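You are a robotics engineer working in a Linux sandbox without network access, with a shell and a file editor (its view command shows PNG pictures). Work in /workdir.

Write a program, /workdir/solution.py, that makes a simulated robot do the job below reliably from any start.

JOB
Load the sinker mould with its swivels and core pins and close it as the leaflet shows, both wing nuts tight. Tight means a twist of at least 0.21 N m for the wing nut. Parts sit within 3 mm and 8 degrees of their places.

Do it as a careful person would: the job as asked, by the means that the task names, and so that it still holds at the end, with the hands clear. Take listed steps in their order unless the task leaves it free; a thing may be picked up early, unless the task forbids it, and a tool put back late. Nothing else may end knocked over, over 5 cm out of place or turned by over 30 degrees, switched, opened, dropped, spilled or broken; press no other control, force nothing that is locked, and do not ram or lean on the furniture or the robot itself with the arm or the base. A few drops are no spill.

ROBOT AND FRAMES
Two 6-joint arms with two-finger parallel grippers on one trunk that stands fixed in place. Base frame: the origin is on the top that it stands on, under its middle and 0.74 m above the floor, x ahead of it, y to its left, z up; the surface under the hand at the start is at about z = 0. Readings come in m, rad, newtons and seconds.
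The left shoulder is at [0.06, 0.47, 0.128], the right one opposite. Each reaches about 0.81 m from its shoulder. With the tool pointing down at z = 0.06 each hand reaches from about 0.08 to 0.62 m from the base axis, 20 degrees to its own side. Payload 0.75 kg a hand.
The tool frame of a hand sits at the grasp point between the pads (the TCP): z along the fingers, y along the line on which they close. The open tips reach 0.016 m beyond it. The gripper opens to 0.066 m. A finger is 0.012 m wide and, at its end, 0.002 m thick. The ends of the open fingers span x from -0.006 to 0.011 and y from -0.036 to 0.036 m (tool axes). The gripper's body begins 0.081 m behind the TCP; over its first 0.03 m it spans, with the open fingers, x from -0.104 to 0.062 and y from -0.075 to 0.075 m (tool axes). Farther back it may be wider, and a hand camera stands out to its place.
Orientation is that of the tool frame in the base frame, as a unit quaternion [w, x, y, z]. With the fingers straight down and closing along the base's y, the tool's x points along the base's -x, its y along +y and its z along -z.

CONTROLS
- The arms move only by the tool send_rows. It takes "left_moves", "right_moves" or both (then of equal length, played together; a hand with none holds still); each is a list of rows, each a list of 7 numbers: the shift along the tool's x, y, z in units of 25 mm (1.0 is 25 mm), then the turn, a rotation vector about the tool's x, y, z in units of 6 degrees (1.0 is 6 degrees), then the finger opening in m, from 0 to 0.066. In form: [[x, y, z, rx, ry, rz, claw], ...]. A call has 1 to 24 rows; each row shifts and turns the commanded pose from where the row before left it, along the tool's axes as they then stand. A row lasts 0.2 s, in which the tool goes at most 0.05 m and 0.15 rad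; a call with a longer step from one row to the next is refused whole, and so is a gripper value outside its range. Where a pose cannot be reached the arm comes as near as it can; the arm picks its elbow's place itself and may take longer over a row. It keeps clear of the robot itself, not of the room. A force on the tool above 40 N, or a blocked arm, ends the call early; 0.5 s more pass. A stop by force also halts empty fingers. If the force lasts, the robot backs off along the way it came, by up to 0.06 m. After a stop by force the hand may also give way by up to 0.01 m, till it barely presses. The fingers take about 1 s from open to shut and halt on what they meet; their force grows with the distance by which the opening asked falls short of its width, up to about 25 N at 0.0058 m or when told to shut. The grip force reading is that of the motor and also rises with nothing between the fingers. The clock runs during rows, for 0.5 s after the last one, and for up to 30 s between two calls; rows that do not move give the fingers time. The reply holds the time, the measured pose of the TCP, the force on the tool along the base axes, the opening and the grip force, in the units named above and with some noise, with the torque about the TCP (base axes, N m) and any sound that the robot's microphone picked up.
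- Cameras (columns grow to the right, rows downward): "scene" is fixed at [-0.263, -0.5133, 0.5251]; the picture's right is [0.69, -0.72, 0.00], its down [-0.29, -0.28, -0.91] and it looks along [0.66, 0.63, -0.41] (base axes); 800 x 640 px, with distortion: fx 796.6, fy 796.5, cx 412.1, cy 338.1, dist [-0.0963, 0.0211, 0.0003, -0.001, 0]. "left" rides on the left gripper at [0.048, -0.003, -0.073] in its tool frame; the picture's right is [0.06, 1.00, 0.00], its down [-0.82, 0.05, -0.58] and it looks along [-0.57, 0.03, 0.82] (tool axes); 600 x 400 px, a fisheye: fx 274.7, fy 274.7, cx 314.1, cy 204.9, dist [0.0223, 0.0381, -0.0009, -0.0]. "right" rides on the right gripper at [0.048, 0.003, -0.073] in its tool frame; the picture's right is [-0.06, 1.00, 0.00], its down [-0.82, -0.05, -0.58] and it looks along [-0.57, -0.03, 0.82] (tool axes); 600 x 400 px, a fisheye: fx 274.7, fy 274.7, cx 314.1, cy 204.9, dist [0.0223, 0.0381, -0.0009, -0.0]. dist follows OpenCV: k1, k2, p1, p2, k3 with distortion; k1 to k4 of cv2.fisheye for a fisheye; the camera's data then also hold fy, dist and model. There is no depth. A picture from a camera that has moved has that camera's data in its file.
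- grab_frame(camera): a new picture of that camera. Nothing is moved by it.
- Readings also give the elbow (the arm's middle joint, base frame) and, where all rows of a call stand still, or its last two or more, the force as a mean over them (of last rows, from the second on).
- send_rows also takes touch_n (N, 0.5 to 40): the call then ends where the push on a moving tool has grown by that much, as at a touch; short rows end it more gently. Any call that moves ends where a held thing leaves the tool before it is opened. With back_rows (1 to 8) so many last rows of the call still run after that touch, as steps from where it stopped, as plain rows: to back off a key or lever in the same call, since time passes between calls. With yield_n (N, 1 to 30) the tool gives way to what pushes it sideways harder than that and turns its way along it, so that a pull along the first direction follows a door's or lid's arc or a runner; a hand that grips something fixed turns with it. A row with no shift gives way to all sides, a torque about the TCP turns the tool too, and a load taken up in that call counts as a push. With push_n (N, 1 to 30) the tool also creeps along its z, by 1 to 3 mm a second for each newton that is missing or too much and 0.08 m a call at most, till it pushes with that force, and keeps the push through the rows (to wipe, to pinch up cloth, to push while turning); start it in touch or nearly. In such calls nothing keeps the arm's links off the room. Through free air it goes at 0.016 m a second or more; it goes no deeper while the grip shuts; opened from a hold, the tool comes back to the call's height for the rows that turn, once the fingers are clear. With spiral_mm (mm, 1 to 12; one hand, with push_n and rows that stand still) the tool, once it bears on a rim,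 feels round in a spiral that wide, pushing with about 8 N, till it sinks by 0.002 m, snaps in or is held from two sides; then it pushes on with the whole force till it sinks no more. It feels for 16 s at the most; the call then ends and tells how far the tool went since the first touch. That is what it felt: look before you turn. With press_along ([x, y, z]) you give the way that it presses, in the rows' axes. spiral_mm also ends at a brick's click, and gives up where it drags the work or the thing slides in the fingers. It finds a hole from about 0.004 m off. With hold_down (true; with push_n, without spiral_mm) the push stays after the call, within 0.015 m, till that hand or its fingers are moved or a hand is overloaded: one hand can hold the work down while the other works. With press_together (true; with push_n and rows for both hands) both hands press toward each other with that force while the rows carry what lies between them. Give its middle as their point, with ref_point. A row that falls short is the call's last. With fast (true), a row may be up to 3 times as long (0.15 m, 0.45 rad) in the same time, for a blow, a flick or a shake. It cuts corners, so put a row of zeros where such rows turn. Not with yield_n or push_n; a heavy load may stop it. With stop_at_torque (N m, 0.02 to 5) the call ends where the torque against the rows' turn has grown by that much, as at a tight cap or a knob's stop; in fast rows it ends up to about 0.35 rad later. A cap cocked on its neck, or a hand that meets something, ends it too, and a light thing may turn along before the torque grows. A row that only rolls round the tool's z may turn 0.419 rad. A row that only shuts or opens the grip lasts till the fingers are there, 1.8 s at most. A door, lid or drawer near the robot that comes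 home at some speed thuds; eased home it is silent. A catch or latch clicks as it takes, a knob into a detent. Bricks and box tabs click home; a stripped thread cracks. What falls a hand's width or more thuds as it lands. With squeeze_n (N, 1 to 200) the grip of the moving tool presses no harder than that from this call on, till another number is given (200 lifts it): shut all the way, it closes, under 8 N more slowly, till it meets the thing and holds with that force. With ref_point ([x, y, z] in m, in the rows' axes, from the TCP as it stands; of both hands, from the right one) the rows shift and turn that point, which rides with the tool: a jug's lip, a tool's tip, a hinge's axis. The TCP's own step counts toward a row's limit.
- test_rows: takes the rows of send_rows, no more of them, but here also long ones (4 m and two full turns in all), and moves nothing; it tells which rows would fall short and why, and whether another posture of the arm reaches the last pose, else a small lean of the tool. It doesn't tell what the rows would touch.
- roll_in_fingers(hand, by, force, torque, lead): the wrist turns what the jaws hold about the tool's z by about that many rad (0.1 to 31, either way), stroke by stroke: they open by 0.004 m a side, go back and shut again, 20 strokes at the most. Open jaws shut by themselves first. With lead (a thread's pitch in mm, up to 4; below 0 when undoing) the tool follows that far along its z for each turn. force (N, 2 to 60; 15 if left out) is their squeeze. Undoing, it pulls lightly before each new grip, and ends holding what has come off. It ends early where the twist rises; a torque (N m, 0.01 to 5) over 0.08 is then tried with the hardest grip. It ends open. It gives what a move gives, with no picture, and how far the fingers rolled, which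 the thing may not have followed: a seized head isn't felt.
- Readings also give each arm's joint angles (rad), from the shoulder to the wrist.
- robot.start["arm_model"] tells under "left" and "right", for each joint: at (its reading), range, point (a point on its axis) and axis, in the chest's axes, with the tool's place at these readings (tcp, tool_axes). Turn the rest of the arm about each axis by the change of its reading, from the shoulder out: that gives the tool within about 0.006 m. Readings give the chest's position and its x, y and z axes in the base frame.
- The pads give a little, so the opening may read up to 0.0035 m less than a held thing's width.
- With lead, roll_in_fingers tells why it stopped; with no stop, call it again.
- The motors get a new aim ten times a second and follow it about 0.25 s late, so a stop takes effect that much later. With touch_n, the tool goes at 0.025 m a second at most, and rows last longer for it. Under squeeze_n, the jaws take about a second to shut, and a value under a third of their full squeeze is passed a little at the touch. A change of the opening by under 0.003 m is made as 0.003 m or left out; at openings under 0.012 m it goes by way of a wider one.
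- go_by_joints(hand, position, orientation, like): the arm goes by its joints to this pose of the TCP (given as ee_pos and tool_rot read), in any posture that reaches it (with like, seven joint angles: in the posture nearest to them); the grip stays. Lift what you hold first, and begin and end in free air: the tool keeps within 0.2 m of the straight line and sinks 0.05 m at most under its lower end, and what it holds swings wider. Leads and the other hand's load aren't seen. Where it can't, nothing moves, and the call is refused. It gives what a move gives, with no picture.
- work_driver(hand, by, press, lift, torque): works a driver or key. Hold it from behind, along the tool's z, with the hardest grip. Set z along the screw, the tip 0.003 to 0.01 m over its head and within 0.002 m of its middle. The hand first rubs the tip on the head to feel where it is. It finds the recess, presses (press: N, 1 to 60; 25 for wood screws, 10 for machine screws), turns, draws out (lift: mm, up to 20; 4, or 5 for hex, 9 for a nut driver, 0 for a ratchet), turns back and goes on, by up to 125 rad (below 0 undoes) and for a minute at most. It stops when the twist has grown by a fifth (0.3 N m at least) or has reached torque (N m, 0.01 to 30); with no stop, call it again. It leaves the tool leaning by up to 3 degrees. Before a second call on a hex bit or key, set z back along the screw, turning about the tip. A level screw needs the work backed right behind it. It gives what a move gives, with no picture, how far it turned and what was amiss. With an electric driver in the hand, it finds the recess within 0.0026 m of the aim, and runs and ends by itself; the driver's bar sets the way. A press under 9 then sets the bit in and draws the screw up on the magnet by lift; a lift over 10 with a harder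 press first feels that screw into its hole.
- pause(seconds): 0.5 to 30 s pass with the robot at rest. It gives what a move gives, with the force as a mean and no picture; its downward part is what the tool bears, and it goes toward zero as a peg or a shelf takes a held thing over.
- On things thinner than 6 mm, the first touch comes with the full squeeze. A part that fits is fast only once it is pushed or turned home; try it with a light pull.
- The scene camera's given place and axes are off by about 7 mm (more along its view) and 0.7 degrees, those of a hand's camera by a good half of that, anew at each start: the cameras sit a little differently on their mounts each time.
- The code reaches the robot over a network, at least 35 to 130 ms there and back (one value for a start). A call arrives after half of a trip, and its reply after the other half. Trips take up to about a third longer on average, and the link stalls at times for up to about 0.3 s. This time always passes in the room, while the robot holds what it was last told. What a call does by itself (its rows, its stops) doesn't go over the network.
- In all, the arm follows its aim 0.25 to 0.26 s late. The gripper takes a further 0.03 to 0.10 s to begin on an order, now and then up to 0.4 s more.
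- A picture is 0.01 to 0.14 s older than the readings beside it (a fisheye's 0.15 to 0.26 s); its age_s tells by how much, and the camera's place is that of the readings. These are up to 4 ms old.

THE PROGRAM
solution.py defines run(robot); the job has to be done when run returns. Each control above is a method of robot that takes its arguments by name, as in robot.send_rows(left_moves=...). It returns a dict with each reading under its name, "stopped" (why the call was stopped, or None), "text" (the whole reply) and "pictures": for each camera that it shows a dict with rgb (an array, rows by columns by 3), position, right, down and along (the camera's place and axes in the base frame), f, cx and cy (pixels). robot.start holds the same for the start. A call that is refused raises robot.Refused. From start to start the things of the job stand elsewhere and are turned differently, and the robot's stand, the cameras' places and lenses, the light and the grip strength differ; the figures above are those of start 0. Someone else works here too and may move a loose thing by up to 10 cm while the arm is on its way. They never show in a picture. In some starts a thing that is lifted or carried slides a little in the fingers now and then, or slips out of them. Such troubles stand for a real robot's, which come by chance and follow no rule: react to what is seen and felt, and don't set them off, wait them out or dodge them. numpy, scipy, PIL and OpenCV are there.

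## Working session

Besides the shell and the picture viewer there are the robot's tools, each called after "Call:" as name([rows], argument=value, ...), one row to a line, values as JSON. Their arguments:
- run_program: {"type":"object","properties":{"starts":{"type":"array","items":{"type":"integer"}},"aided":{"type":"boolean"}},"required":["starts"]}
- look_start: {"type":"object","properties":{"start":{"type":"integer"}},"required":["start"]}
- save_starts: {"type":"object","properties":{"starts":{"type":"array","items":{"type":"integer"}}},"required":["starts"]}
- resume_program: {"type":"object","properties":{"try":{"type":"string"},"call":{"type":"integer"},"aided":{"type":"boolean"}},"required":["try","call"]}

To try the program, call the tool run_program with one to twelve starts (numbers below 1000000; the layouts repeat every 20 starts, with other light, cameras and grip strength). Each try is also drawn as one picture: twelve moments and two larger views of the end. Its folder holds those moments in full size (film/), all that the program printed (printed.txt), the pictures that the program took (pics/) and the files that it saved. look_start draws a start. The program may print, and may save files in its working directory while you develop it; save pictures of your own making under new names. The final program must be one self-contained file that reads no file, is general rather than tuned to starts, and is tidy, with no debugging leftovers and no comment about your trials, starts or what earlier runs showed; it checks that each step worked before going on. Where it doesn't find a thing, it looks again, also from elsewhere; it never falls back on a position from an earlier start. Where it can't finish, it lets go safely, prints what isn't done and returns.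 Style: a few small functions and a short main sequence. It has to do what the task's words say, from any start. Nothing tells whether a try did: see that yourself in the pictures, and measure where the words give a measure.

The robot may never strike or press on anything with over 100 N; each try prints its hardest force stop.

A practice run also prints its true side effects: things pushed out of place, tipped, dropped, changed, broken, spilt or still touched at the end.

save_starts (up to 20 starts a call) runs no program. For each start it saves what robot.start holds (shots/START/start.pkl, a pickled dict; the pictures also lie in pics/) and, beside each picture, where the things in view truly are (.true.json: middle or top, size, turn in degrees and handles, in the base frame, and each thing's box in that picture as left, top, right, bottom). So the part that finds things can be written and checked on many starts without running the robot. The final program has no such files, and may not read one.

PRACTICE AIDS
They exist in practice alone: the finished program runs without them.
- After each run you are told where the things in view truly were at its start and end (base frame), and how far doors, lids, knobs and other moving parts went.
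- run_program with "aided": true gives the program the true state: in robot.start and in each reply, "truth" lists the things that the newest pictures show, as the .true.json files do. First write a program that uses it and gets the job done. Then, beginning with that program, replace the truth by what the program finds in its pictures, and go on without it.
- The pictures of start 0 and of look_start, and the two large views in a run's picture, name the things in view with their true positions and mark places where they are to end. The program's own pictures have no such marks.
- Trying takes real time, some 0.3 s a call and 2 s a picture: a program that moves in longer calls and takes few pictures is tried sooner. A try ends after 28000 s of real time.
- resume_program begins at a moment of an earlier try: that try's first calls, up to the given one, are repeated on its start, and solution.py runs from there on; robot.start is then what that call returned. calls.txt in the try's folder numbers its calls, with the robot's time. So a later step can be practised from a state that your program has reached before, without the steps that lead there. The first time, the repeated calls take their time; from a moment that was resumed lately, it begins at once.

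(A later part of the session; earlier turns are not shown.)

```bash
cd /workdir && cat src/10_geom.py src/20_shapes.py src/25_kinds.py
```

```text
from copy import copy
from dataclasses import dataclass

import cv2
import numpy as np
from scipy.spatial import ConvexHull
from scipy.spatial.transform import Rotation

# ------------------------------------------------------------------ geometry
# Lengths are in mm and poses are 4 x 4 matrices throughout.

X, Y, Z = np.eye(3)


def unit(v):
    v = np.asarray(v, float)
    return v / (np.linalg.norm(v, axis=-1, keepdims=True) + 1e-12)


def pose(position=(0, 0, 0), axes=np.eye(3)):
    T = np.eye(4)
    T[:3, :3], T[:3, 3] = axes, position
    return T


def shift(x=0.0, y=0.0, z=0.0):
    return pose((x, y, z))


def turn(axis, degrees):
    return pose(axes=cv2.Rodrigues(unit(axis) * np.radians(degrees))[0])


def twist(v):
    """The pose that shifts by v[:3] and turns by the rotation vector v[3:]."""
    return pose(v[:3], cv2.Rodrigues(np.array(v[3:], float))[0])


def twists(vs):
    T = np.tile(np.eye(4), (len(vs), 1, 1))
    T[:, :3, :3], T[:, :3, 3] = Rotation.from_rotvec(vs[:, 3:]).as_matrix(), vs[:, :3]
    return T


def untwist(T):
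    return np.r_[T[:3, 3], Rotation.from_matrix(T[:3, :3]).as_rotvec()]


def inv(T):
    return pose(-T[:3, :3].T @ T[:3, 3], T[:3, :3].T)


def apply(T, points):
    return np.asarray(points, float) @ T[:3, :3].T + T[:3, 3]


def angle(a, b):
    return np.degrees(np.arccos(np.clip(unit(a) @ unit(b), -1, 1)))


def difference(A, B):
    """How far two poses are apart, in mm and in degrees."""
    v = untwist(inv(A) @ B)
    return np.linalg.norm(v[:3]), np.degrees(np.linalg.norm(v[3:]))


def across(axis):
    """Two unit vectors that make a right-handed frame with axis."""
    u = unit(np.cross(axis, X if abs(axis[0]) < 0.9 else Y))
    return u, np.cross(axis, u)


class Shape:
    """A rigid thing: convex solids that hide what is behind them, and the edges it shows."""

    SPACING = 1.5

    def __init__(self, axis=np.zeros(3)):
        self.axis = axis        # about which it looks the same all round, if it does
        self.hulls, self.skins, self.cones = [], [], []
        self.points, self.tangents = np.zeros((0, 3)), np.zeros((0, 3))

    def hull(self, corners):
        corners = np.asarray(corners, float)
        hull = ConvexHull(corners)
        planes = np.unique(hull.equations.round(6), axis=0)
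        middle = (corners.min(0) + corners.max(0)) / 2
        self.hulls.append((planes, middle, np.linalg.norm(corners - middle, axis=1).max()))
        pairs = np.unique(np.sort(hull.simplices[:, [[0, 1], [1, 2], [2, 0]]].reshape(-1, 2)), axis=0)
        self.skins.append(np.unique(np.vstack([np.linspace(a, b, 2 + int(np.linalg.norm(b - a) / 12))
                                               for a, b in corners[pairs]]), axis=0))
        return self

    def edge(self, points, tangents):
        self.points = np.vstack([self.points, points])
        self.tangents = np.vstack([self.tangents, np.broadcast_to(unit(tangents), np.shape(points))])

    def path(self, corners, closed=False):
        corners = np.asarray(corners, float)
        ends = np.roll(corners, -1, 0) if closed else corners[1:]
        for a, b in zip(corners, ends):
            length = np.linalg.norm(b - a)
            n = max(1, round(length / (self.SPACING + length / 150)))
            self.edge(a + np.outer((np.arange(n) + 0.5) / n, b - a), b - a)
        return self

    def ring(self, middle, radius, axis=Z):
        u, v = across(axis)
        a = np.linspace(0, 2 * np.pi, max(12, round(2 * np.pi * radius / self.SPACING)), False)[:, None]
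        self.edge(np.asarray(middle) + radius * (np.cos(a) * u + np.sin(a) * v), np.cos(a) * v - np.sin(a) * u)
        return self

    def box(self, xs, ys, zs, foot=True):
        low, high = ([(xs[i], ys[j], z) for i, j in ((0, 0), (1, 0), (1, 1), (0, 1))] for z in zs)
        self.path(high, closed=True)
        if foot:
            self.path(low, closed=True)
        for a, b in zip(low, high):
            self.path([a, b])
        return self.hull(low + high)

    def lathe(self, origin, axis, profile, rims=(0, -1)):
        """A convex solid of revolution; profile lists (place along the axis, radius)."""
        origin, (u, v) = np.asarray(origin, float), across(axis)
        a = np.linspace(0, 2 * np.pi, 14, False)[:, None]
        self.hull(np.vstack([origin + s * axis + r * (np.cos(a) * u + np.sin(a) * v) for s, r in profile]))
        for i in rims:
            self.ring(origin + profile[i][0] * axis, profile[i][1], axis)
        for (s0, r0), (s1, r1) in zip(profile, profile[1:]):
            n = max(1, round((s1 - s0) / self.SPACING))
            for k in (np.arange(n) + 0.5) / n:
                self.cones.append(np.r_[origin + (s0 + k * (s1 - s0)) * axis, axis,
                                        r0 + k * (r1 - r0), (r1 - r0) / (s1 - s0)])
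        return self

    def edges(self, eye):
        """Points and tangents of the sharp edges and of the round outlines seen from eye."""
        if not self.cones:
            return self.points, self.tangents
        cones = np.array(self.cones)
        middle, axis, radius, slope = cones[:, :3], cones[:, 3:6], cones[:, 6:7], cones[:, 7:]
        height = ((eye - middle) * axis).sum(1, keepdims=True)
        out = eye - middle - height * axis
        cos = (radius + slope * height) / (np.linalg.norm(out, axis=1, keepdims=True) + 1e-9)
        ok = np.abs(cos[:, 0]) < 0.98
        side = np.sqrt(np.clip(1 - cos ** 2, 0, 1)) * np.cross(axis, unit(out))
        normals = [cos * unit(out) + sign * side for sign in (1, -1)]
        return (np.vstack([self.points] + [(middle + radius * n)[ok] for n in normals]),
                np.vstack([self.tangents] + [unit(axis + slope * n)[ok] for n in normals]))

    def hides(self, eye, points, margin=-0.15):
        """Which points are hidden from eye by this shape, grown by margin."""
        rays = points - eye
        length = np.linalg.norm(rays, axis=1)
        hidden = np.zeros(len(points), bool)
        for planes, middle, radius in self.hulls:
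            along = rays @ (middle - eye) / length
            reach = radius + max(margin, 0)
            near = np.flatnonzero(((middle - eye) @ (middle - eye) - along ** 2 < reach ** 2) & ~hidden)
            rate = rays[near] @ planes[:, :3].T
            t = (margin - planes[:, 3] - planes[:, :3] @ eye) / np.where(rate == 0, 1e-9, rate)
            enter = np.where(rate < 0, t, 0).max(1)
            hidden[near] = np.maximum(enter, 0) < np.minimum(np.where(rate >= 0, t, 1).min(1), 1)
        return hidden


# -------------------------------------------------------------------- shapes
# The board's frame has its origin on the table under the board's middle, x away from the robot.
# The lower half sits in its stops and shares that frame; the other parts have their own.

BOARD_TOP, PARTING, PLATE_SEAT, COLLAR_SEAT, NUT_SEAT, STUD_TOP = 18.0, 38.0, 52.0, 60.0, 69.0, 80.0
STUD_X, DOWEL_X, END_Y = 42.0, 67.0, 98.0
CAVITIES = (70.0, 42.0, 14.0)
RESTS = (165.0, 210.0, 255.0)
SIDES = (1, -1)


def make_fittings():
    """The stops and rests that are fixed on the board."""
    s = Shape()
    for xs in ((-25.3, -13.9), (79.7, 91.5)):
        s.box(xs, (-24.8, 24.8), (18, 26))
        for side in SIDES:
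            s.ring((np.mean(xs), 16 * side, 26), 2.9)
    for side in SIDES:
        s.box((8.2, 58), (112.9 * side, 124.3 * side), (18, 26))
        s.ring((17, 118.6 * side, 26), 2.9).ring((49, 118.6 * side, 26), 2.9)
        s.box((81, 109), (-259.6 + 70 * side, -250.4 + 70 * side), (18, 26))
        s.ring((85, 310 + 20 * side, 30), 5.3)
        for y in RESTS:
            s.box((-85 + 10.7 * side, -85 + 22.5 * side), (y - 8.8, y + 8.8), (18, 28.8))
            s.box((-84, -36), (2.3 * side - y, 4.5 * side - y), (28, 32.2), foot=False)
    for y in RESTS:
        s.box((-84, -36), (-y - 8.3, -y + 8.3), (18, 28))
    return s.box((72, 98), (272.5, 347.5), (18, 30))


def make_surroundings():
    """What the hands keep clear of: the leaflet behind the board and whatever lies well beyond its ends."""
    s = Shape().hull([(x, y, z) for x, z in ((172, 0), (326, 266), (362, 0)) for y in (-288, 252)])
    for side in SIDES:
        s.hull([(x, y * side, z) for x in (-150, 250) for y, z in ((440, 0), (490, 80), (640, 80), (640, 0))])
    return s


def make_lower():
    s = Shape().box((20.9, 78.7), (-112, 112), (18, PARTING), foot=False).box((-13, 20.9), (-112, 112), (18, 24))
    pocket = ((20.9, 6.3), (33.5, 6.3), (33.5, 2.5), (58, 8.1), (67.1, 6.9), (71.4, 2.9), (71.4, 0))
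    groove = ((20.9, 2.2), (34.9, 2.2), (39, 5.9), (48, 8.4), (57.6, 5.9), (61.7, 2.2), (75, 2.2))
    for side in SIDES:
        s.lathe((STUD_X, END_Y * side, 0), Z, [(PARTING, 2.9), (STUD_TOP - 0.4, 2.9)])
        s.ring((DOWEL_X, END_Y * side, PARTING), 4.45)
        for y in CAVITIES:
            s.box((-12.8, 2.6), (y + 7.3 * side, y + 8.8 * side), (24, 38.5))
            s.path([(x, y + w * side, PARTING) for x, w in pocket])
            s.path([(x, w * side - y, PARTING) for x, w in groove])
    for y in CAVITIES:
        s.box((-12.8, 2.6), (y - 7.3, y + 7.3), (24, 34.4), foot=False)
    return s


def make_upper():
    """Origin: on its underside, midway between the stud holes."""
    s = Shape().box((-20.7, 36.8), (-112, 112), (0.3, 14)).lathe((26, 0, 0), Z, [(14, 8.8), (40.7, 8.8)], rims=(-1,))
    for side in SIDES:
        s.ring((0, END_Y * side, 14), 3.45).ring((DOWEL_X - STUD_X, END_Y * side, 14), 4.2)
        for y in CAVITIES:
            s.ring((0, y * side, 14), 2.1)
    return s


def make_plate():
    """Origin: in the middle of its underside."""
    s = Shape().box((-13, 13), (-112, 112), (0.3, 8))
    for side in SIDES:
        s.ring((0, END_Y * side, 8), 3.4)
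        for y in CAVITIES:
            s.ring((0, y * side, 8), 8.2)
    return s


def make_dowel():
    return Shape(Z).lathe((0, 0, 0), Z, [(-13.3, 3.3), (-12.6, 4), (12.6, 4), (13, 3.6)], rims=(1, 3))


def make_swivel():
    """Origin: in its middle, with x through both rings and z square to them."""
    s = Shape().lathe((0, 0, 0), X, [(-8.1, 2), (-4.5, 4.7), (4.5, 4.7), (8.1, 2)], rims=())
    for side in SIDES:
        s.ring((15 * side, 0, 0), 5.3).ring((15 * side, 0, 0), 3.7)
    return s


def make_pin():
    """Origin: in the middle of the handle, with x toward the rod's end."""
    s = Shape(X).lathe((0, 0, 0), X, [(-10.65, 4.8), (-9.7, 5.8), (10.65, 5.8)], rims=(0, 1, 2))
    return s.lathe((0, 0, 0), X, [(10.65, 1.85), (64.8, 1.85)], rims=(-1,))


def make_nut():
    """Origin: in the middle of its foot, with x along the wings."""
    s = Shape().lathe((0, 0, 0), Z, [(0, 6.7), (9, 5.3)]).ring((0, 0, 0), 3.5).ring((0, 0, 9), 3.1)
    wing = ((6.7, 1.1), (11.8, 3.4), (15.3, 13.1), (14.6, 15.4), (12.4, 16.5), (9.8, 16.5), (5.2, 8.8))
    for side in SIDES:
        faces = [[(x * side, y, z) for x, z in wing] for y in (-1.2, 1.2)]
        s.path(faces[0]).path(faces[1]).hull(faces[0] + faces[1])
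    return s


def make_collar():
    return Shape(Z).lathe((0, 0, 0), Z, [(-4.5, 7.7), (4.5, 7.7)]).ring((0, 0, -4.5), 3.6).ring((0, 0, 4.5), 3.6)


def make_finger(side):
    """One finger in the tool's frame, at an opening of zero."""
    m = np.array([1, side, 1])
    s = Shape().path(m * [(8.3, 0, 14.6), (-1.1, 0, 14.6), (-21.5, 5.72, -40.4)])
    s.path(m * [(8.3, 2, 14.6), (17, 20.9, -28.4)])
    s.hull(m * [(8.3, 0, 14.6), (-1.1, 0, 14.6), (8.3, 2, 14.6), (-1.1, 2, 14.6),
                (-27.5, 7.4, -56.5), (-27.5, 33, -56.5), (19.2, 5.7, -40.5), (19.2, 26.2, -40.5)])
    s.hull(m * [(10.5 + 12 * np.cos(a), y, -48.5 + 12 * np.sin(a)) for a in np.arange(0, 6.2, 0.52) for y in (6.5, 33)])
    return s.hull(m * [(x, y, z) for x in (-30, 12) for y in (6.5, 42) for z in (-56, -80)])


FINGERS = {side: make_finger(side) for side in SIDES}


def fingers_at(tool, opening):
    return [(FINGERS[side], tool @ shift(y=side * opening / 2)) for side in SIDES]


# --------------------------------------------------------------------- parts

PAD_X, TIP_Z = 3.4, 14.6
STAY, DOWN = np.eye(4), turn(Y, 180)


def pinch(point, closing, approach, depth):
    """The tool pose that has point between its pads, depth mm back from their tips."""
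    return pose(point, np.c_[np.cross(closing, approach), closing, approach]) @ shift(-PAD_X, 0, depth - TIP_Z)


def pinches(point, closing, depth, pitches, rolls=(0,), sides=SIDES):
    """Grasps at point from above, pitched about the closing line and rolled about the line across it."""
    grasps = []
    for roll in rolls:
        for pitch in pitches:
            R = (turn(np.cross(closing, -Z), roll) @ turn(closing, pitch))[:3, :3]
            grasps += [pinch(point, side * R @ closing, -R @ Z, depth) for side in sides]
    return grasps


def turns(axis, count):
    return [turn(axis, 360 * k / count) for k in range(count)]


def products(first, second):
    return [A @ B for A in first for B in second]


@dataclass(eq=False)
class Kind:
    name: str
    shape: Shape
    width: float                # between the pads
    grasps: list                # tool poses in the part's frame
    alike: list                 # motions that leave the part looking the same
    rests: list                 # its poses on a level surface through the origin, the usual one first
    entry: float                # how far above its goal it can first meet the mould
    landmark: tuple = (0, 0, 0)
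    play: tuple = (3.5, 6)      # by how many mm and degrees it may seem off its goal
    weight: float = 0.0
    lean: float = 90.0          # how far the hand may lean at the goal
    setdowns: list = None       # pairs of a pose to let go of it in and the rest that it then takes

    def lying(self):
        """The ways in which it may lie, turned every way."""
        poses = products(turns(Z, 24), self.rests)
        return [T for n, T in enumerate(poses) if all(self.mismatch(T, U)[1] > 6 for U in poses[:n])]

    def mismatch(self, A, B):
        """How far two of its poses are apart, in mm and in degrees."""
        turned, axis = (inv(B) @ A @ np.array(self.alike))[:, :3, :3], self.shape.axis
        cosines = turned @ axis @ axis if axis.any() else (np.trace(turned, axis1=1, axis2=2) - 1) / 2
        return np.linalg.norm(A[:3, 3] - B[:3, 3]), np.degrees(np.arccos(np.clip(cosines.max(), -1, 1)))


@dataclass(eq=False)
class Part:
    kind: Kind
    pose: np.ndarray            # None while its place is not known
    goal: np.ndarray
    fitted: bool = False
    last_seen: np.ndarray = None


def make_nut_kind():
    """A nut is held by its wing tips: from straight above and on the wrist's axis to screw it on, aslant to right it."""
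    rests = [STAY, shift(z=9.6) @ turn(X, 118), shift(z=6.7) @ turn(X, 98)]
    tipped = [(shift(y=-6.7) @ turn(X, a) @ shift(y=6.7), STAY) for a in (12, 22)]
    grasps = ([G @ shift(PAD_X) for G in pinches((0, 0, 13.3), X, 9.5, (0, 4, 8))]
              + pinches((0, 0, 13.3), X, 3, range(18, 181, 6)))
    setdowns = [(T @ A, T @ B) for T in turns(Z, 12) for A, B in list(zip(rests, rests)) + tipped]
    return Kind("wing nut", make_nut(), 30.6, grasps, turns(Z, 2), rests, STUD_TOP - NUT_SEAT, (0, 0, 7),
                lean=12, setdowns=setdowns)


DOWEL = Kind("dowel", make_dowel(), 8.0, pinches((0, 0, 8.5), Y, 4.5, range(-55, 56, 5), sides=(1,)),
             products(turns(Z, 24), turns(X, 2)), [shift(z=13.3), shift(z=4) @ turn(Y, 90)], 13.6)
SWIVEL = Kind("swivel", make_swivel(), 9.5, pinches((0, 0, 0), Y, 4, (0, 10, 20, 30), (-20, -10, 0, 10, 20)),
              products(turns(Z, 2), turns(X, 2)), [shift(z=4.7)], 2.5, play=(1.8, 3.5))
PIN = Kind("core pin", make_pin(), 12.0, pinches((2, 0, 0), Y, 4, (-30, -15, 0, 15, 30)), turns(X, 36),
           [shift(z=5.9)], 2.5, play=(1.8, 3.5))
UPPER = Kind("upper half", make_upper(), 58.0, pinches((8, 0, 10), X, 4, range(-24, 25, 6)),
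             [STAY], [STAY], STUD_TOP - PARTING, (8, 0, 14), (2, 2.5), weight=4.3)
PLATE = Kind("sprue plate", make_plate(), 26.0,
             [G for y in (9, 12, 15, 20) for pitch in range(-40, 41, 10)
              for G in pinches((0, y, 4.5 + abs(pitch) / 20), X, 3.2, [pitch])],
             turns(Z, 2), [STAY], STUD_TOP - PLATE_SEAT, (0, 14, 8), (2.2, 4), weight=1.5)
COLLAR = Kind("collar", make_collar(), 15.6, pinches((0, 0, 0.8), Y, 3.5, range(0, 51, 10)),
              products(turns(Z, 24), turns(X, 2)), [shift(z=4.5), shift(z=7.7) @ turn(Y, 90)], STUD_TOP - COLLAR_SEAT)
NUT = make_nut_kind()


def make_parts():
    """The parts in the leaflet's order, at their places on the board, each with its goal."""
    studs = [(STUD_X, END_Y * side) for side in SIDES]
    return ([Part(DOWEL, shift(85, 310 + 20 * side, 34.5), shift(DOWEL_X, END_Y * side, 37.7)) for side in (-1, 1)]
            + [Part(SWIVEL, shift(-85, y, 30.3), shift(11.7, goal, 36.5)) for y, goal in zip(RESTS, CAVITIES[::-1])]
            + [Part(PIN, shift(-98.3, -y, 31) @ turn(Y, -1.3), shift(9.0, -goal, 36.6)) for y, goal in zip(RESTS, CAVITIES[::-1])]
            + [Part(UPPER, shift(2, 255, 26), shift(STUD_X, 0, PARTING)),
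               Part(PLATE, shift(95, -255, 26), shift(STUD_X, 0, PLATE_SEAT))]
            + [Part(COLLAR, None, shift(*stud, COLLAR_SEAT + 4.5)) for stud in studs]
            + [Part(NUT, None, shift(*stud, NUT_SEAT)) for stud in studs])
```

```bash
cd /workdir && cat src/30_vision.py src/35_terrain.py src/40_kinematics.py src/45_gauge.py
```

```text
# -------------------------------------------------------------------- vision

CHANNELS = np.array([[0.33, 0.9, -0.6], [0.34, 0, 1.2], [0.33, -0.9, -0.6]], np.float32)


class Picture:
    """One camera picture with its lens, prepared for finding edges."""

    def __init__(self, shot):
        self.rgb = np.asarray(shot["rgb"], np.uint8)
        self.size = np.array(self.rgb.shape[1::-1])
        self.focal = np.array([shot["f"], shot.get("fy", shot["f"])])
        self.centre = np.array([shot["cx"], shot["cy"]]) - 0.5
        self.dist = np.asarray(shot.get("dist", np.zeros(5)), float)
        self.fisheye = shot.get("model") == "fisheye"
        axes = Rotation.from_matrix(np.c_[shot["right"], shot["down"], shot["along"]]).as_matrix()
        self.told = pose(1000 * np.asarray(shot["position"]), axes)
        self.camera = self.told
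        self.screens = []
        column, row = np.meshgrid(*map(np.arange, self.size))
        off_axis = np.hypot((column - self.centre[0]) / self.focal[0], (row - self.centre[1]) / self.focal[1])
        self.frame = np.pad((off_axis < 1.08)[6:-6, 6:-6], 6).astype(np.uint8)
        self.clear = self.frame
        self.light = cv2.GaussianBlur(self.rgb.mean(2, dtype=np.float32), (0, 0), 3) + 12
        self.gradients = {}

    def to_pixels(self, points):
        """Pixels of points that are given in the camera's own frame."""
        if self.fisheye:
            r = np.hypot(points[..., 0], points[..., 1]) + 1e-9
            a = np.arctan2(r, points[..., 2])
            scale = a * np.polyval(np.r_[self.dist[3::-1], 1], a * a) / r
        else:
            depth = np.maximum(points[..., 2], 1e-3)
            r2 = np.minimum((points[..., 0] ** 2 + points[..., 1] ** 2) / depth ** 2, 2)
            scale = (1 + r2 * (self.dist[0] + r2 * self.dist[1])) / depth
        return points[..., :2] * scale[..., None] * self.focal + self.centre

    def project(self, points):
        return self.to_pixels(apply(inv(self.camera), points))

    def rays(self, pixels):
        """Directions, in the frame that the camera is placed in, of the rays through pixels."""
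        lens = np.array([[self.focal[0], 0, self.centre[0]], [0, self.focal[1], self.centre[1]], [0, 0, 1]])
        flat = np.asarray(pixels, float).reshape(-1, 1, 2)
        flat = (cv2.fisheye.undistortPoints(flat, lens, self.dist[:4]) if self.fisheye
                else cv2.undistortPoints(flat, lens, self.dist))[:, 0]
        return unit(np.c_[flat, np.ones(len(flat))]) @ self.camera[:3, :3].T

    def on_level(self, pixels, z):
        rays, eye = self.rays(pixels), self.camera[:3, 3]
        return eye + rays * (z - eye[2]) / rays[:, 2:]

    def cover(self, things, grown=3):
        """The pixels that the (shape, pose) pairs in things take up."""
        mask = np.zeros_like(self.frame)
        for shape, T in things:
            for skin in shape.skins:
                local = apply(inv(self.camera) @ T, skin)
                local = local[local[:, 2] > 0.15 * np.hypot(local[:, 0], local[:, 1])]
                if len(local) > 2:
                    cv2.fillConvexPoly(mask, cv2.convexHull(self.to_pixels(local).round().astype(np.int32)), 1)
        return cv2.dilate(mask, np.ones((2 * grown + 1,) * 2, np.uint8))

    def screen(self, things):
        """Notes what rides with the camera and blocks its view."""
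        self.screens = [(shape, inv(self.camera) @ T) for shape, T in things]
        self.clear = self.frame & ~self.cover(things)

    def gradient(self, blur):
        """Gradients along columns and rows of the brightness and of two colour channels."""
        if blur not in self.gradients:
            mixed = cv2.GaussianBlur(self.rgb.astype(np.float32) @ CHANNELS, (0, 0), blur)
            mixed[..., 1:] = cv2.GaussianBlur(mixed[..., 1:], (0, 0), 0.6)
            self.gradients[blur] = [cv2.Sobel(mixed, -1, *d, scale=np.hypot(blur, 1) / 8) for d in ((1, 0), (0, 1))]
        return self.gradients[blur]

    def contrast(self, pixels, normals, blur, lit_at=None):
        """How clearly an edge with these normals runs through these pixels, from 0 to 1."""
        gx, gy = (sample(g, pixels) for g in self.gradient(blur))
        nx, ny = normals[..., :1], normals[..., 1:]
        over = np.linalg.norm(gx * nx + gy * ny, axis=-1)
        along = np.linalg.norm(gy * nx - gx * ny, axis=-1)
        light = sample(self.light, pixels if lit_at is None else lit_at)
        strength = np.maximum((over - 0.7 * along) / light - 0.008, 0)
        return strength / (strength + 0.05)


def sample(image, pixels):
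    if pixels.size == 0:
        return np.zeros(pixels.shape[:-1] + image.shape[2:], image.dtype)
    spots = pixels.reshape(-1, pixels.shape[-2], 2).astype(np.float32)
    values = cv2.remap(image, spots, None, cv2.INTER_LINEAR, borderMode=cv2.BORDER_REPLICATE)
    return values.reshape(pixels.shape[:-1] + image.shape[2:])


def visible_edges(picture, things, others=(), mask=None):
    """Edge points and tangents of the (shape, pose) pairs in things that show within mask, past the others."""
    eye, points, tangents = picture.camera[:3, 3], [], []
    for shape, T in things:
        p, t = shape.edges(apply(inv(T), eye))
        points.append(apply(T, p))
        tangents.append(t @ T[:3, :3].T)
    points, tangents = np.vstack(points), np.vstack(tangents)
    pixels = picture.project(points)
    side_on = np.abs((unit(points - eye) * tangents).sum(1)) < 0.97
    keep = np.flatnonzero((sample(picture.clear if mask is None else mask, pixels) > 0) & side_on)
    for group, grown in ((others, 0.3), (things, -0.15)):
        for shape, T in group:
            keep = keep[~shape.hides(apply(inv(T), eye), apply(inv(T), points[keep]), grown)]
    heading = picture.project(points[keep] + 0.1 * tangents[keep]) - pixels[keep]
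    cells = np.c_[pixels[keep] // 3, np.arctan2(heading[:, 1], heading[:, 0]) % np.pi // 0.8]
    keep = keep[np.unique(cells, axis=0, return_index=True)[1]]
    return points[keep], tangents[keep]


def image_edges(picture, points, tangents):
    """Pixels and unit normals of edge points that are given in the camera's frame."""
    pixels = picture.to_pixels(points)
    heading = unit(picture.to_pixels(points + 0.1 * tangents) - pixels)
    return pixels, heading[..., ::-1] * (-1, 1)


def edge_score(picture, points, tangents, motions, blur, mask):
    """Mean contrast under the edge points for each of several motions of them."""
    scores = []
    for chunk in np.array_split(inv(picture.camera) @ np.asarray(motions), len(motions) // 200 + 1):
        turned = chunk[:, :3, :3].transpose(0, 2, 1)
        pixels, normals = image_edges(picture, points @ turned + chunk[:, None, :3, 3], tangents @ turned)
        scores.append((picture.contrast(pixels, normals, blur) * sample(mask, pixels)).mean(1))
    return np.concatenate(scores)


def edge_offsets(picture, pixels, normals, reach):
    """For each edge point the offset along its normal to the likeliest edge, and its contrast."""
    steps = np.arange(-np.ceil(reach) - 1, np.ceil(reach) + 1.1, 0.5)
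    profile = picture.contrast(pixels[:, None] + steps[:, None] * normals[:, None], normals[:, None],
                               0.7 if reach < 4 else 1.2, pixels[:, None])
    before, here, after = profile[:, :-2], profile[:, 1:-1], profile[:, 2:]
    peaks = np.where((here >= before) & (here > after), here, 0)
    best = (peaks * np.exp(-(steps[1:-1] / reach) ** 2)).argmax(1)[:, None]
    wide = np.pad(profile, ((0, 0), (1, 1)), mode="edge")
    b, h, a = (np.take_along_axis(wide, best + k, 1)[:, 0] for k in (0, 2, 4))
    fine = np.clip((b - a) / np.minimum(2 * (b - 2 * h + a), -1e-6), -0.5, 0.5)
    return steps[best[:, 0] + 1] + fine, np.take_along_axis(peaks, best, 1)[:, 0]


def edge_equations(picture, points, tangents, frame, reach):
    """Normal equations for the twist, taken in frame, that lays the points on the picture's edges.

    Also gives the share of the points that lie on an edge, in the direction where it is least.
    """
    if len(points) == 0:
        return np.zeros((6, 6)), np.zeros(6), 0.0
    to_camera = inv(picture.camera)
    local = apply(to_camera, points)
    pixels, normals = image_edges(picture, local, tangents @ to_camera[:3, :3].T)
    offsets, strength = edge_offsets(picture, pixels, normals, reach)
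    weights = strength * np.clip(1 - (offsets / (1.2 * reach)) ** 2, 0, 1) ** 2 / max(1.0, reach / 1.5) ** 2
    axes = (to_camera @ frame)[:3, :3]
    slope = np.stack([((picture.to_pixels(local + 0.01 * a) - pixels) * normals).sum(1) / 0.01 for a in axes.T], 1)
    J = np.c_[slope, np.cross(apply(inv(frame), points), slope)]
    matched = normals[(strength > 0.2) & (np.abs(offsets) < 1.2)]
    shares = np.linalg.eigvals(np.linalg.solve(normals.T @ normals + np.eye(2), matched.T @ matched)).real
    return (J.T * weights) @ J, (J.T * weights) @ offsets, shares.min()


def fit_edges(views, start, sigma, reaches=(6, 4, 3, 2, 1.5, 1.5), prior=None):
    """Refines the pose of a thing on its edges.

    views lists (picture, points, tangents) with the edges in the thing's frame; sigma gives how far
    (mm along and degrees about the thing's axes) it may be from prior. Returns the pose, the share
    of the points that lie on an edge, and the pose's information matrix.
    """
    T, prior = start, start if prior is None else prior
    stiffness = np.diag(1 / np.r_[sigma[:3], np.radians(sigma[3:])] ** 2)
    for reach in reaches:
        H, g, matched = stiffness.copy(), stiffness @ untwist(inv(T) @ prior), 0
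        for picture, points, tangents in views:
            dH, dg, share = edge_equations(picture, apply(T, points), tangents @ T[:3, :3].T, T, reach)
            H, g, matched = H + dH, g + dg, matched + share * len(points)
        T = T @ twist(np.linalg.solve(H, g))
    return T, matched / max(1, sum(len(view[1]) for view in views)), H


# ------------------------------------------------------------------- terrain

class Terrain:
    """A height map of the table, one cell to the mm, and copies of it grown by several margins."""

    CORNER, CELLS = np.array([-460, -760]), (860, 1520)
    MARGINS = (0, 1, 2, 4, 7, 12, 20)

    def __init__(self, things):
        heights = np.zeros(self.CELLS, np.float32)
        for shape, T in things:
            for (planes, _, _), skin in zip(shape.hulls, shape.skins):
                self.raise_to(heights, planes @ inv(T), apply(T, skin))
        self.heights = heights
        self.grown = np.array([cv2.dilate(heights, np.ones((2 * m + 1,) * 2, np.uint8)) + m for m in self.MARGINS])

    def raise_to(self, heights, planes, skin):
        low, high = self.cell(skin.min(0)), self.cell(skin.max(0)) + 1
        cells = np.stack(np.meshgrid(*map(np.arange, low, high), indexing="ij"), -1) + self.CORNER
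        room = 0.2 - cells @ planes[:, :2].T - planes[:, 3]
        slope = np.where(np.abs(planes[:, 2]) < 1e-4, 1e-4, planes[:, 2])
        top, bottom = (room / slope)[..., slope > 0].min(-1), (room / slope)[..., slope < 0].max(-1)
        window = heights[low[0]:high[0], low[1]:high[1]]
        np.maximum(window, np.where(top > bottom, top - 0.2, 0), out=window)

    def cell(self, points):
        return np.clip(np.rint(points[..., :2] - self.CORNER).astype(int), 0, np.subtract(self.CELLS, 1))

    def height(self, points):
        return self.heights[tuple(np.moveaxis(self.cell(points), -1, 0))]

    def is_bare(self, points):
        """Whether nothing stands on the board under or near these points."""
        i, j = self.cell(points).T
        return self.grown[5, i, j].max() < BOARD_TOP + self.MARGINS[5] + 1 and self.heights[i, j].min() > 1

    def crowding(self, points, levels):
        """How deep the points reach into the margins of these levels, at worst, for each set of points."""
        i, j = np.moveaxis(self.cell(points), -1, 0)
        return np.maximum(self.grown[np.minimum(levels, len(self.MARGINS) - 1), i, j] - points[..., 2], 0).max(-1)


def hand_points(opening):
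    """Points on the hand's outside in the tool's frame, and the level of margin that each needs."""
    points, levels = [], []
    for back, level in ((0, 0), (2, 0), (5, 0), (9, 1), (14, 1), (20, 2), (28, 2), (37, 2), (48, 3), (60, 3), (75, 3)):
        xs = np.linspace(-1.1 - 0.37 * min(back, 75), min(8.3 + 0.21 * back, 22), 4 + back // 8)
        for y in np.linspace(0.1 * back, 2 + 0.46 * back, 2 + back // 14):
            points += [(x, side * (y + opening / 2), TIP_Z - back) for x in xs for side in SIDES]
        levels += [level] * (len(points) - len(levels))
    points += [(x, y, -81) for x in np.linspace(-40, 62, 9) for y in np.linspace(-75, 75, 12)]
    points += [(x, y, -86) for x in np.linspace(-104, -50, 5) for y in np.linspace(-40, 40, 7)]
    points += [(x, y, -115) for x in (-104, -20, 62) for y in (-45, 0, 45)]
    points += [(45 * np.cos(a), 45 * np.sin(a), z) for a in np.arange(8) * np.pi / 4 for z in (-150, -200, -230)]
    return np.array(points), np.array(levels + [3] * (len(points) - len(levels)))


# ---------------------------------------------------------------- kinematics
# Joints: waist, shoulder, elbow, forearm roll, wrist pitch, wrist roll. Poses are taken from the shoulder.

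UPPER_ARM, FOREARM, HAND, REACH = np.array([59.55, 0, 300]), 300.0, 199.75, 603.5
TOOL_AXES = np.array([[0.0, 0, 1], [0, 1, 0], [-1, 0, 0]])
LIMITS = np.array([(-3.0, 3.0), (-0.45, 1.19), (-1.18, 1.45), (-2.3, 2.3), (0.25, 2.15), (-3.0, 3.0)])


def rotations(axis, angles):
    return Rotation.from_rotvec(np.reshape(angles, (-1, 1)) * axis).as_matrix().reshape(np.shape(angles) + (3, 3))


def linkage(joints):
    """The elbow, the wrist and the tool's pose for one or many sets of joint angles."""
    q = np.moveaxis(np.asarray(joints, float), -1, 0)
    R = rotations(Z, q[0]) @ rotations(Y, q[1])
    elbow = R @ UPPER_ARM
    R = R @ rotations(Y, q[2])
    wrist = elbow + FOREARM * R[..., 0]
    R = R @ rotations(X, q[3]) @ rotations(Y, q[4]) @ rotations(X, q[5]) @ TOOL_AXES
    T = np.zeros(R.shape[:-2] + (4, 4))
    T[..., :3, :3], T[..., :3, 3], T[..., 3, 3] = R, wrist + HAND * R[..., 2], 1
    return elbow, wrist, T


def forward(joints):
    return linkage(joints)[2]


def backward(T):
    """Joint angles for one or many tool poses; beyond reach they give the elbow just past its limit."""
    wrist = T[..., :3, 3] - HAND * T[..., :3, 2]
    d, upper = np.linalg.norm(wrist, axis=-1), np.linalg.norm(UPPER_ARM)
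    waist, rise = np.arctan2(wrist[..., 1], wrist[..., 0]), np.arcsin(wrist[..., 2] / d)
    d = np.minimum(d, REACH)
    at_shoulder, at_wrist = (np.arccos(np.clip((a * a + d * d - b * b) / (2 * a * d), -1, 1))
                             for a, b in ((upper, FOREARM), (FOREARM, upper)))
    shoulder, dip = np.arctan2(UPPER_ARM[2], UPPER_ARM[0]) - rise - at_shoulder, at_wrist - rise
    W = np.swapaxes(rotations(Z, waist) @ rotations(Y, dip), -1, -2) @ T[..., :3, :3] @ TOOL_AXES.T
    return np.stack([waist, shoulder, dip - shoulder, np.arctan2(W[..., 1, 0], -W[..., 2, 0]),
                     np.arccos(np.clip(W[..., 0, 0], -1, 1)), np.arctan2(W[..., 0, 1], W[..., 0, 2])], -1)


def slack(joints):
    """How far, in rad, the joint that is nearest to its limit stays from it."""
    return np.minimum(joints - LIMITS[:, 0], LIMITS[:, 1] - joints).min(-1)


def jacobian(joints):
    """The tool's twist, in its own frame, for each joint's turn."""
    back = inv(forward(joints))
    return np.array([untwist(back @ T) for T in forward(joints + 1e-5 * np.eye(6))]).T / 1e-5


def moments(joints, load):
    """What gravity does to each joint (N m), with a load in N at the fingers."""
    elbow, wrist, T = linkage(joints)
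    tool, outward = T[:3, 3], np.array([np.cos(joints[0]), np.sin(joints[0]), 0])
    masses = ((elbow / 2, 7.0), ((elbow + wrist) / 2, 8.0), (wrist + 0.4 * (tool - wrist), 8.0), (tool, load))
    pitch = np.cross(Z, outward)
    along = unit(wrist - elbow)
    axes = (pitch, pitch, along, unit(np.cross(along, T[:3, 2])))
    torques = [sum(np.cross(at - pivot, -weight * Z) @ axis for at, weight in masses[first:])
               for pivot, axis, first in zip((0, elbow, wrist, wrist), axes, (0, 1, 2, 2))]
    return np.r_[0, torques, 0] / 1000


# --------------------------------------------------------------- calibration

MOUNTS = {"left": twist((47.8, -2.9, -73.5, -0.4901, -0.4613, 1.4605)),
          "right": twist((47.7, 2.9, -73.9, -0.4695, -0.4980, 1.5752))}


def find_mount(side, pictures, openings):
    """Where the camera sits on the hand, from the edges of the fingers at several openings."""
    views = []
    for picture, opening in zip(pictures, openings):
        picture.camera, fingers = MOUNTS[side], fingers_at(np.eye(4), opening)
        views.append((picture, np.vstack([apply(T, s.points) for s, T in fingers]),
                      np.vstack([s.tangents for s, _ in fingers])))
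    motions = np.array([shift(x, y, z) for x in np.arange(-12, 12.1, 1.5) for y in np.arange(-9, 9.1, 1.5)
                        for z in range(-14, 15, 2)])
    scores = sum(edge_score(*view, motions, 2.5, view[0].frame) for view in views)
    T, share, _ = fit_edges(views, motions[scores.argmax()], (4, 3, 4, 0.25, 0.25, 0.25), prior=np.eye(4))
    return inv(T) @ MOUNTS[side], share


class Gauge:
    """A Kalman filter for where an arm stands in the board's frame and what its joint readings lack."""

    SPREAD = np.r_[12, 12, 5, 0.006, 0.006, 0.02, 0.005, 0.02, 0.02, 0.04, 0.04, 0.04]
    DRIFT = np.r_[0.5, 0.5, 0.5, np.full(3, 5e-4), np.full(6, 1.5e-3)]

    def __init__(self, stand, mount):
        self.stand, self.mount, self.offsets = stand, mount, np.zeros(6)
        self.covariance = np.diag(self.SPREAD ** 2)
        self.last = None

    def camera(self, reading, change=np.zeros(12)):
        return self.stand @ twist(change[:6]) @ forward(reading + self.offsets + change[6:]) @ self.mount

    def slopes(self, reading, change=np.zeros(12)):
        """The camera's twist, in its own frame, for a change in each entry of the state."""
        back = inv(self.camera(reading, change))
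        return np.array([untwist(back @ self.camera(reading, change + d)) for d in 1e-5 * np.eye(12)]).T / 1e-5

    def loosen(self, amount):
        self.covariance = self.covariance + amount * np.diag(self.DRIFT ** 2)

    def guesses(self, picture, reading, things):
        """Changes of the state that are worth refining: the best of a grid over its doubt."""
        picture.camera = self.camera(reading)
        points, tangents = visible_edges(picture, things)
        if len(points) < 20:
            return []
        chosen = np.random.default_rng(0).permutation(len(points))[:300]
        points, tangents = points[chosen], tangents[chosen]
        root, slopes = np.linalg.cholesky(self.covariance), self.slopes(reading)
        local = apply(inv(picture.camera), points)
        flows = [(picture.to_pixels(apply(twist(0.01 * v), local)) - picture.to_pixels(local)).ravel() / 0.01
                 for v in (slopes @ root).T]
        directions, spreads, _ = np.linalg.svd(np.array(flows) / np.sqrt(len(points)), full_matrices=False)
        counts = np.minimum(np.floor(2.6 * spreads[:4] / 5), (50, 12, 4, 2)).astype(int)
        grid = np.stack(np.meshgrid(*[np.arange(-n, n + 1) * 5.0 for n in counts]), -1).reshape(-1, 4)
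        grid = grid[np.linalg.norm(grid / spreads[:4], axis=1) < 3.3]
        changes = (grid / spreads[:4]) @ (root @ directions[:, :4]).T
        motions = picture.camera @ twists(-changes @ slopes.T) @ inv(picture.camera)
        scores, best = edge_score(picture, points, tangents, motions, 2.5, picture.clear), []
        while len(best) < 3 and scores.max() > 0:
            best.append(scores.argmax())
            scores[np.linalg.norm(grid - grid[best[-1]], axis=1) < 9] = 0
        return list(changes[best])

    def refine(self, picture, reading, things, change, rounds):
        stiffness = np.linalg.inv(self.covariance)
        for reaches in rounds:
            picture.camera = self.camera(reading, change)
            points, tangents = visible_edges(picture, things)
            slopes = self.slopes(reading, change)
            for reach in reaches:
                picture.camera = self.camera(reading, change)
                H, g, share = edge_equations(picture, points, tangents, picture.camera, reach)
                H = stiffness + slopes.T @ H @ slopes
                change = change + np.linalg.solve(H, -slopes.T @ g - stiffness @ change)
        return share, change, H

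    def match(self, picture, reading, things):
        """The share of edges that the best fit explains, its change of state and its information."""
        fits = [self.refine(picture, reading, things, change, ((8, 6, 5, 4), (4, 3, 3, 2, 2, 1.5, 1.5)))
                for change in self.guesses(picture, reading, things)]
        return max(fits, key=lambda fit: fit[0], default=(0, np.zeros(12), None))

    def update(self, picture, reading, things, needed=0.45):
        """Places the picture's camera by the things that it shows, and learns from that."""
        self.loosen(0.05 + (0 if self.last is None else min(np.linalg.norm(reading - self.last), 1.5)))
        self.last = reading
        share, change, H = self.match(picture, reading, things)
        if share >= needed:
            self.stand, self.offsets = self.stand @ twist(change[:6]), self.offsets + change[6:]
            self.covariance = np.linalg.inv(H)
        picture.camera = self.camera(reading)
        return share
```

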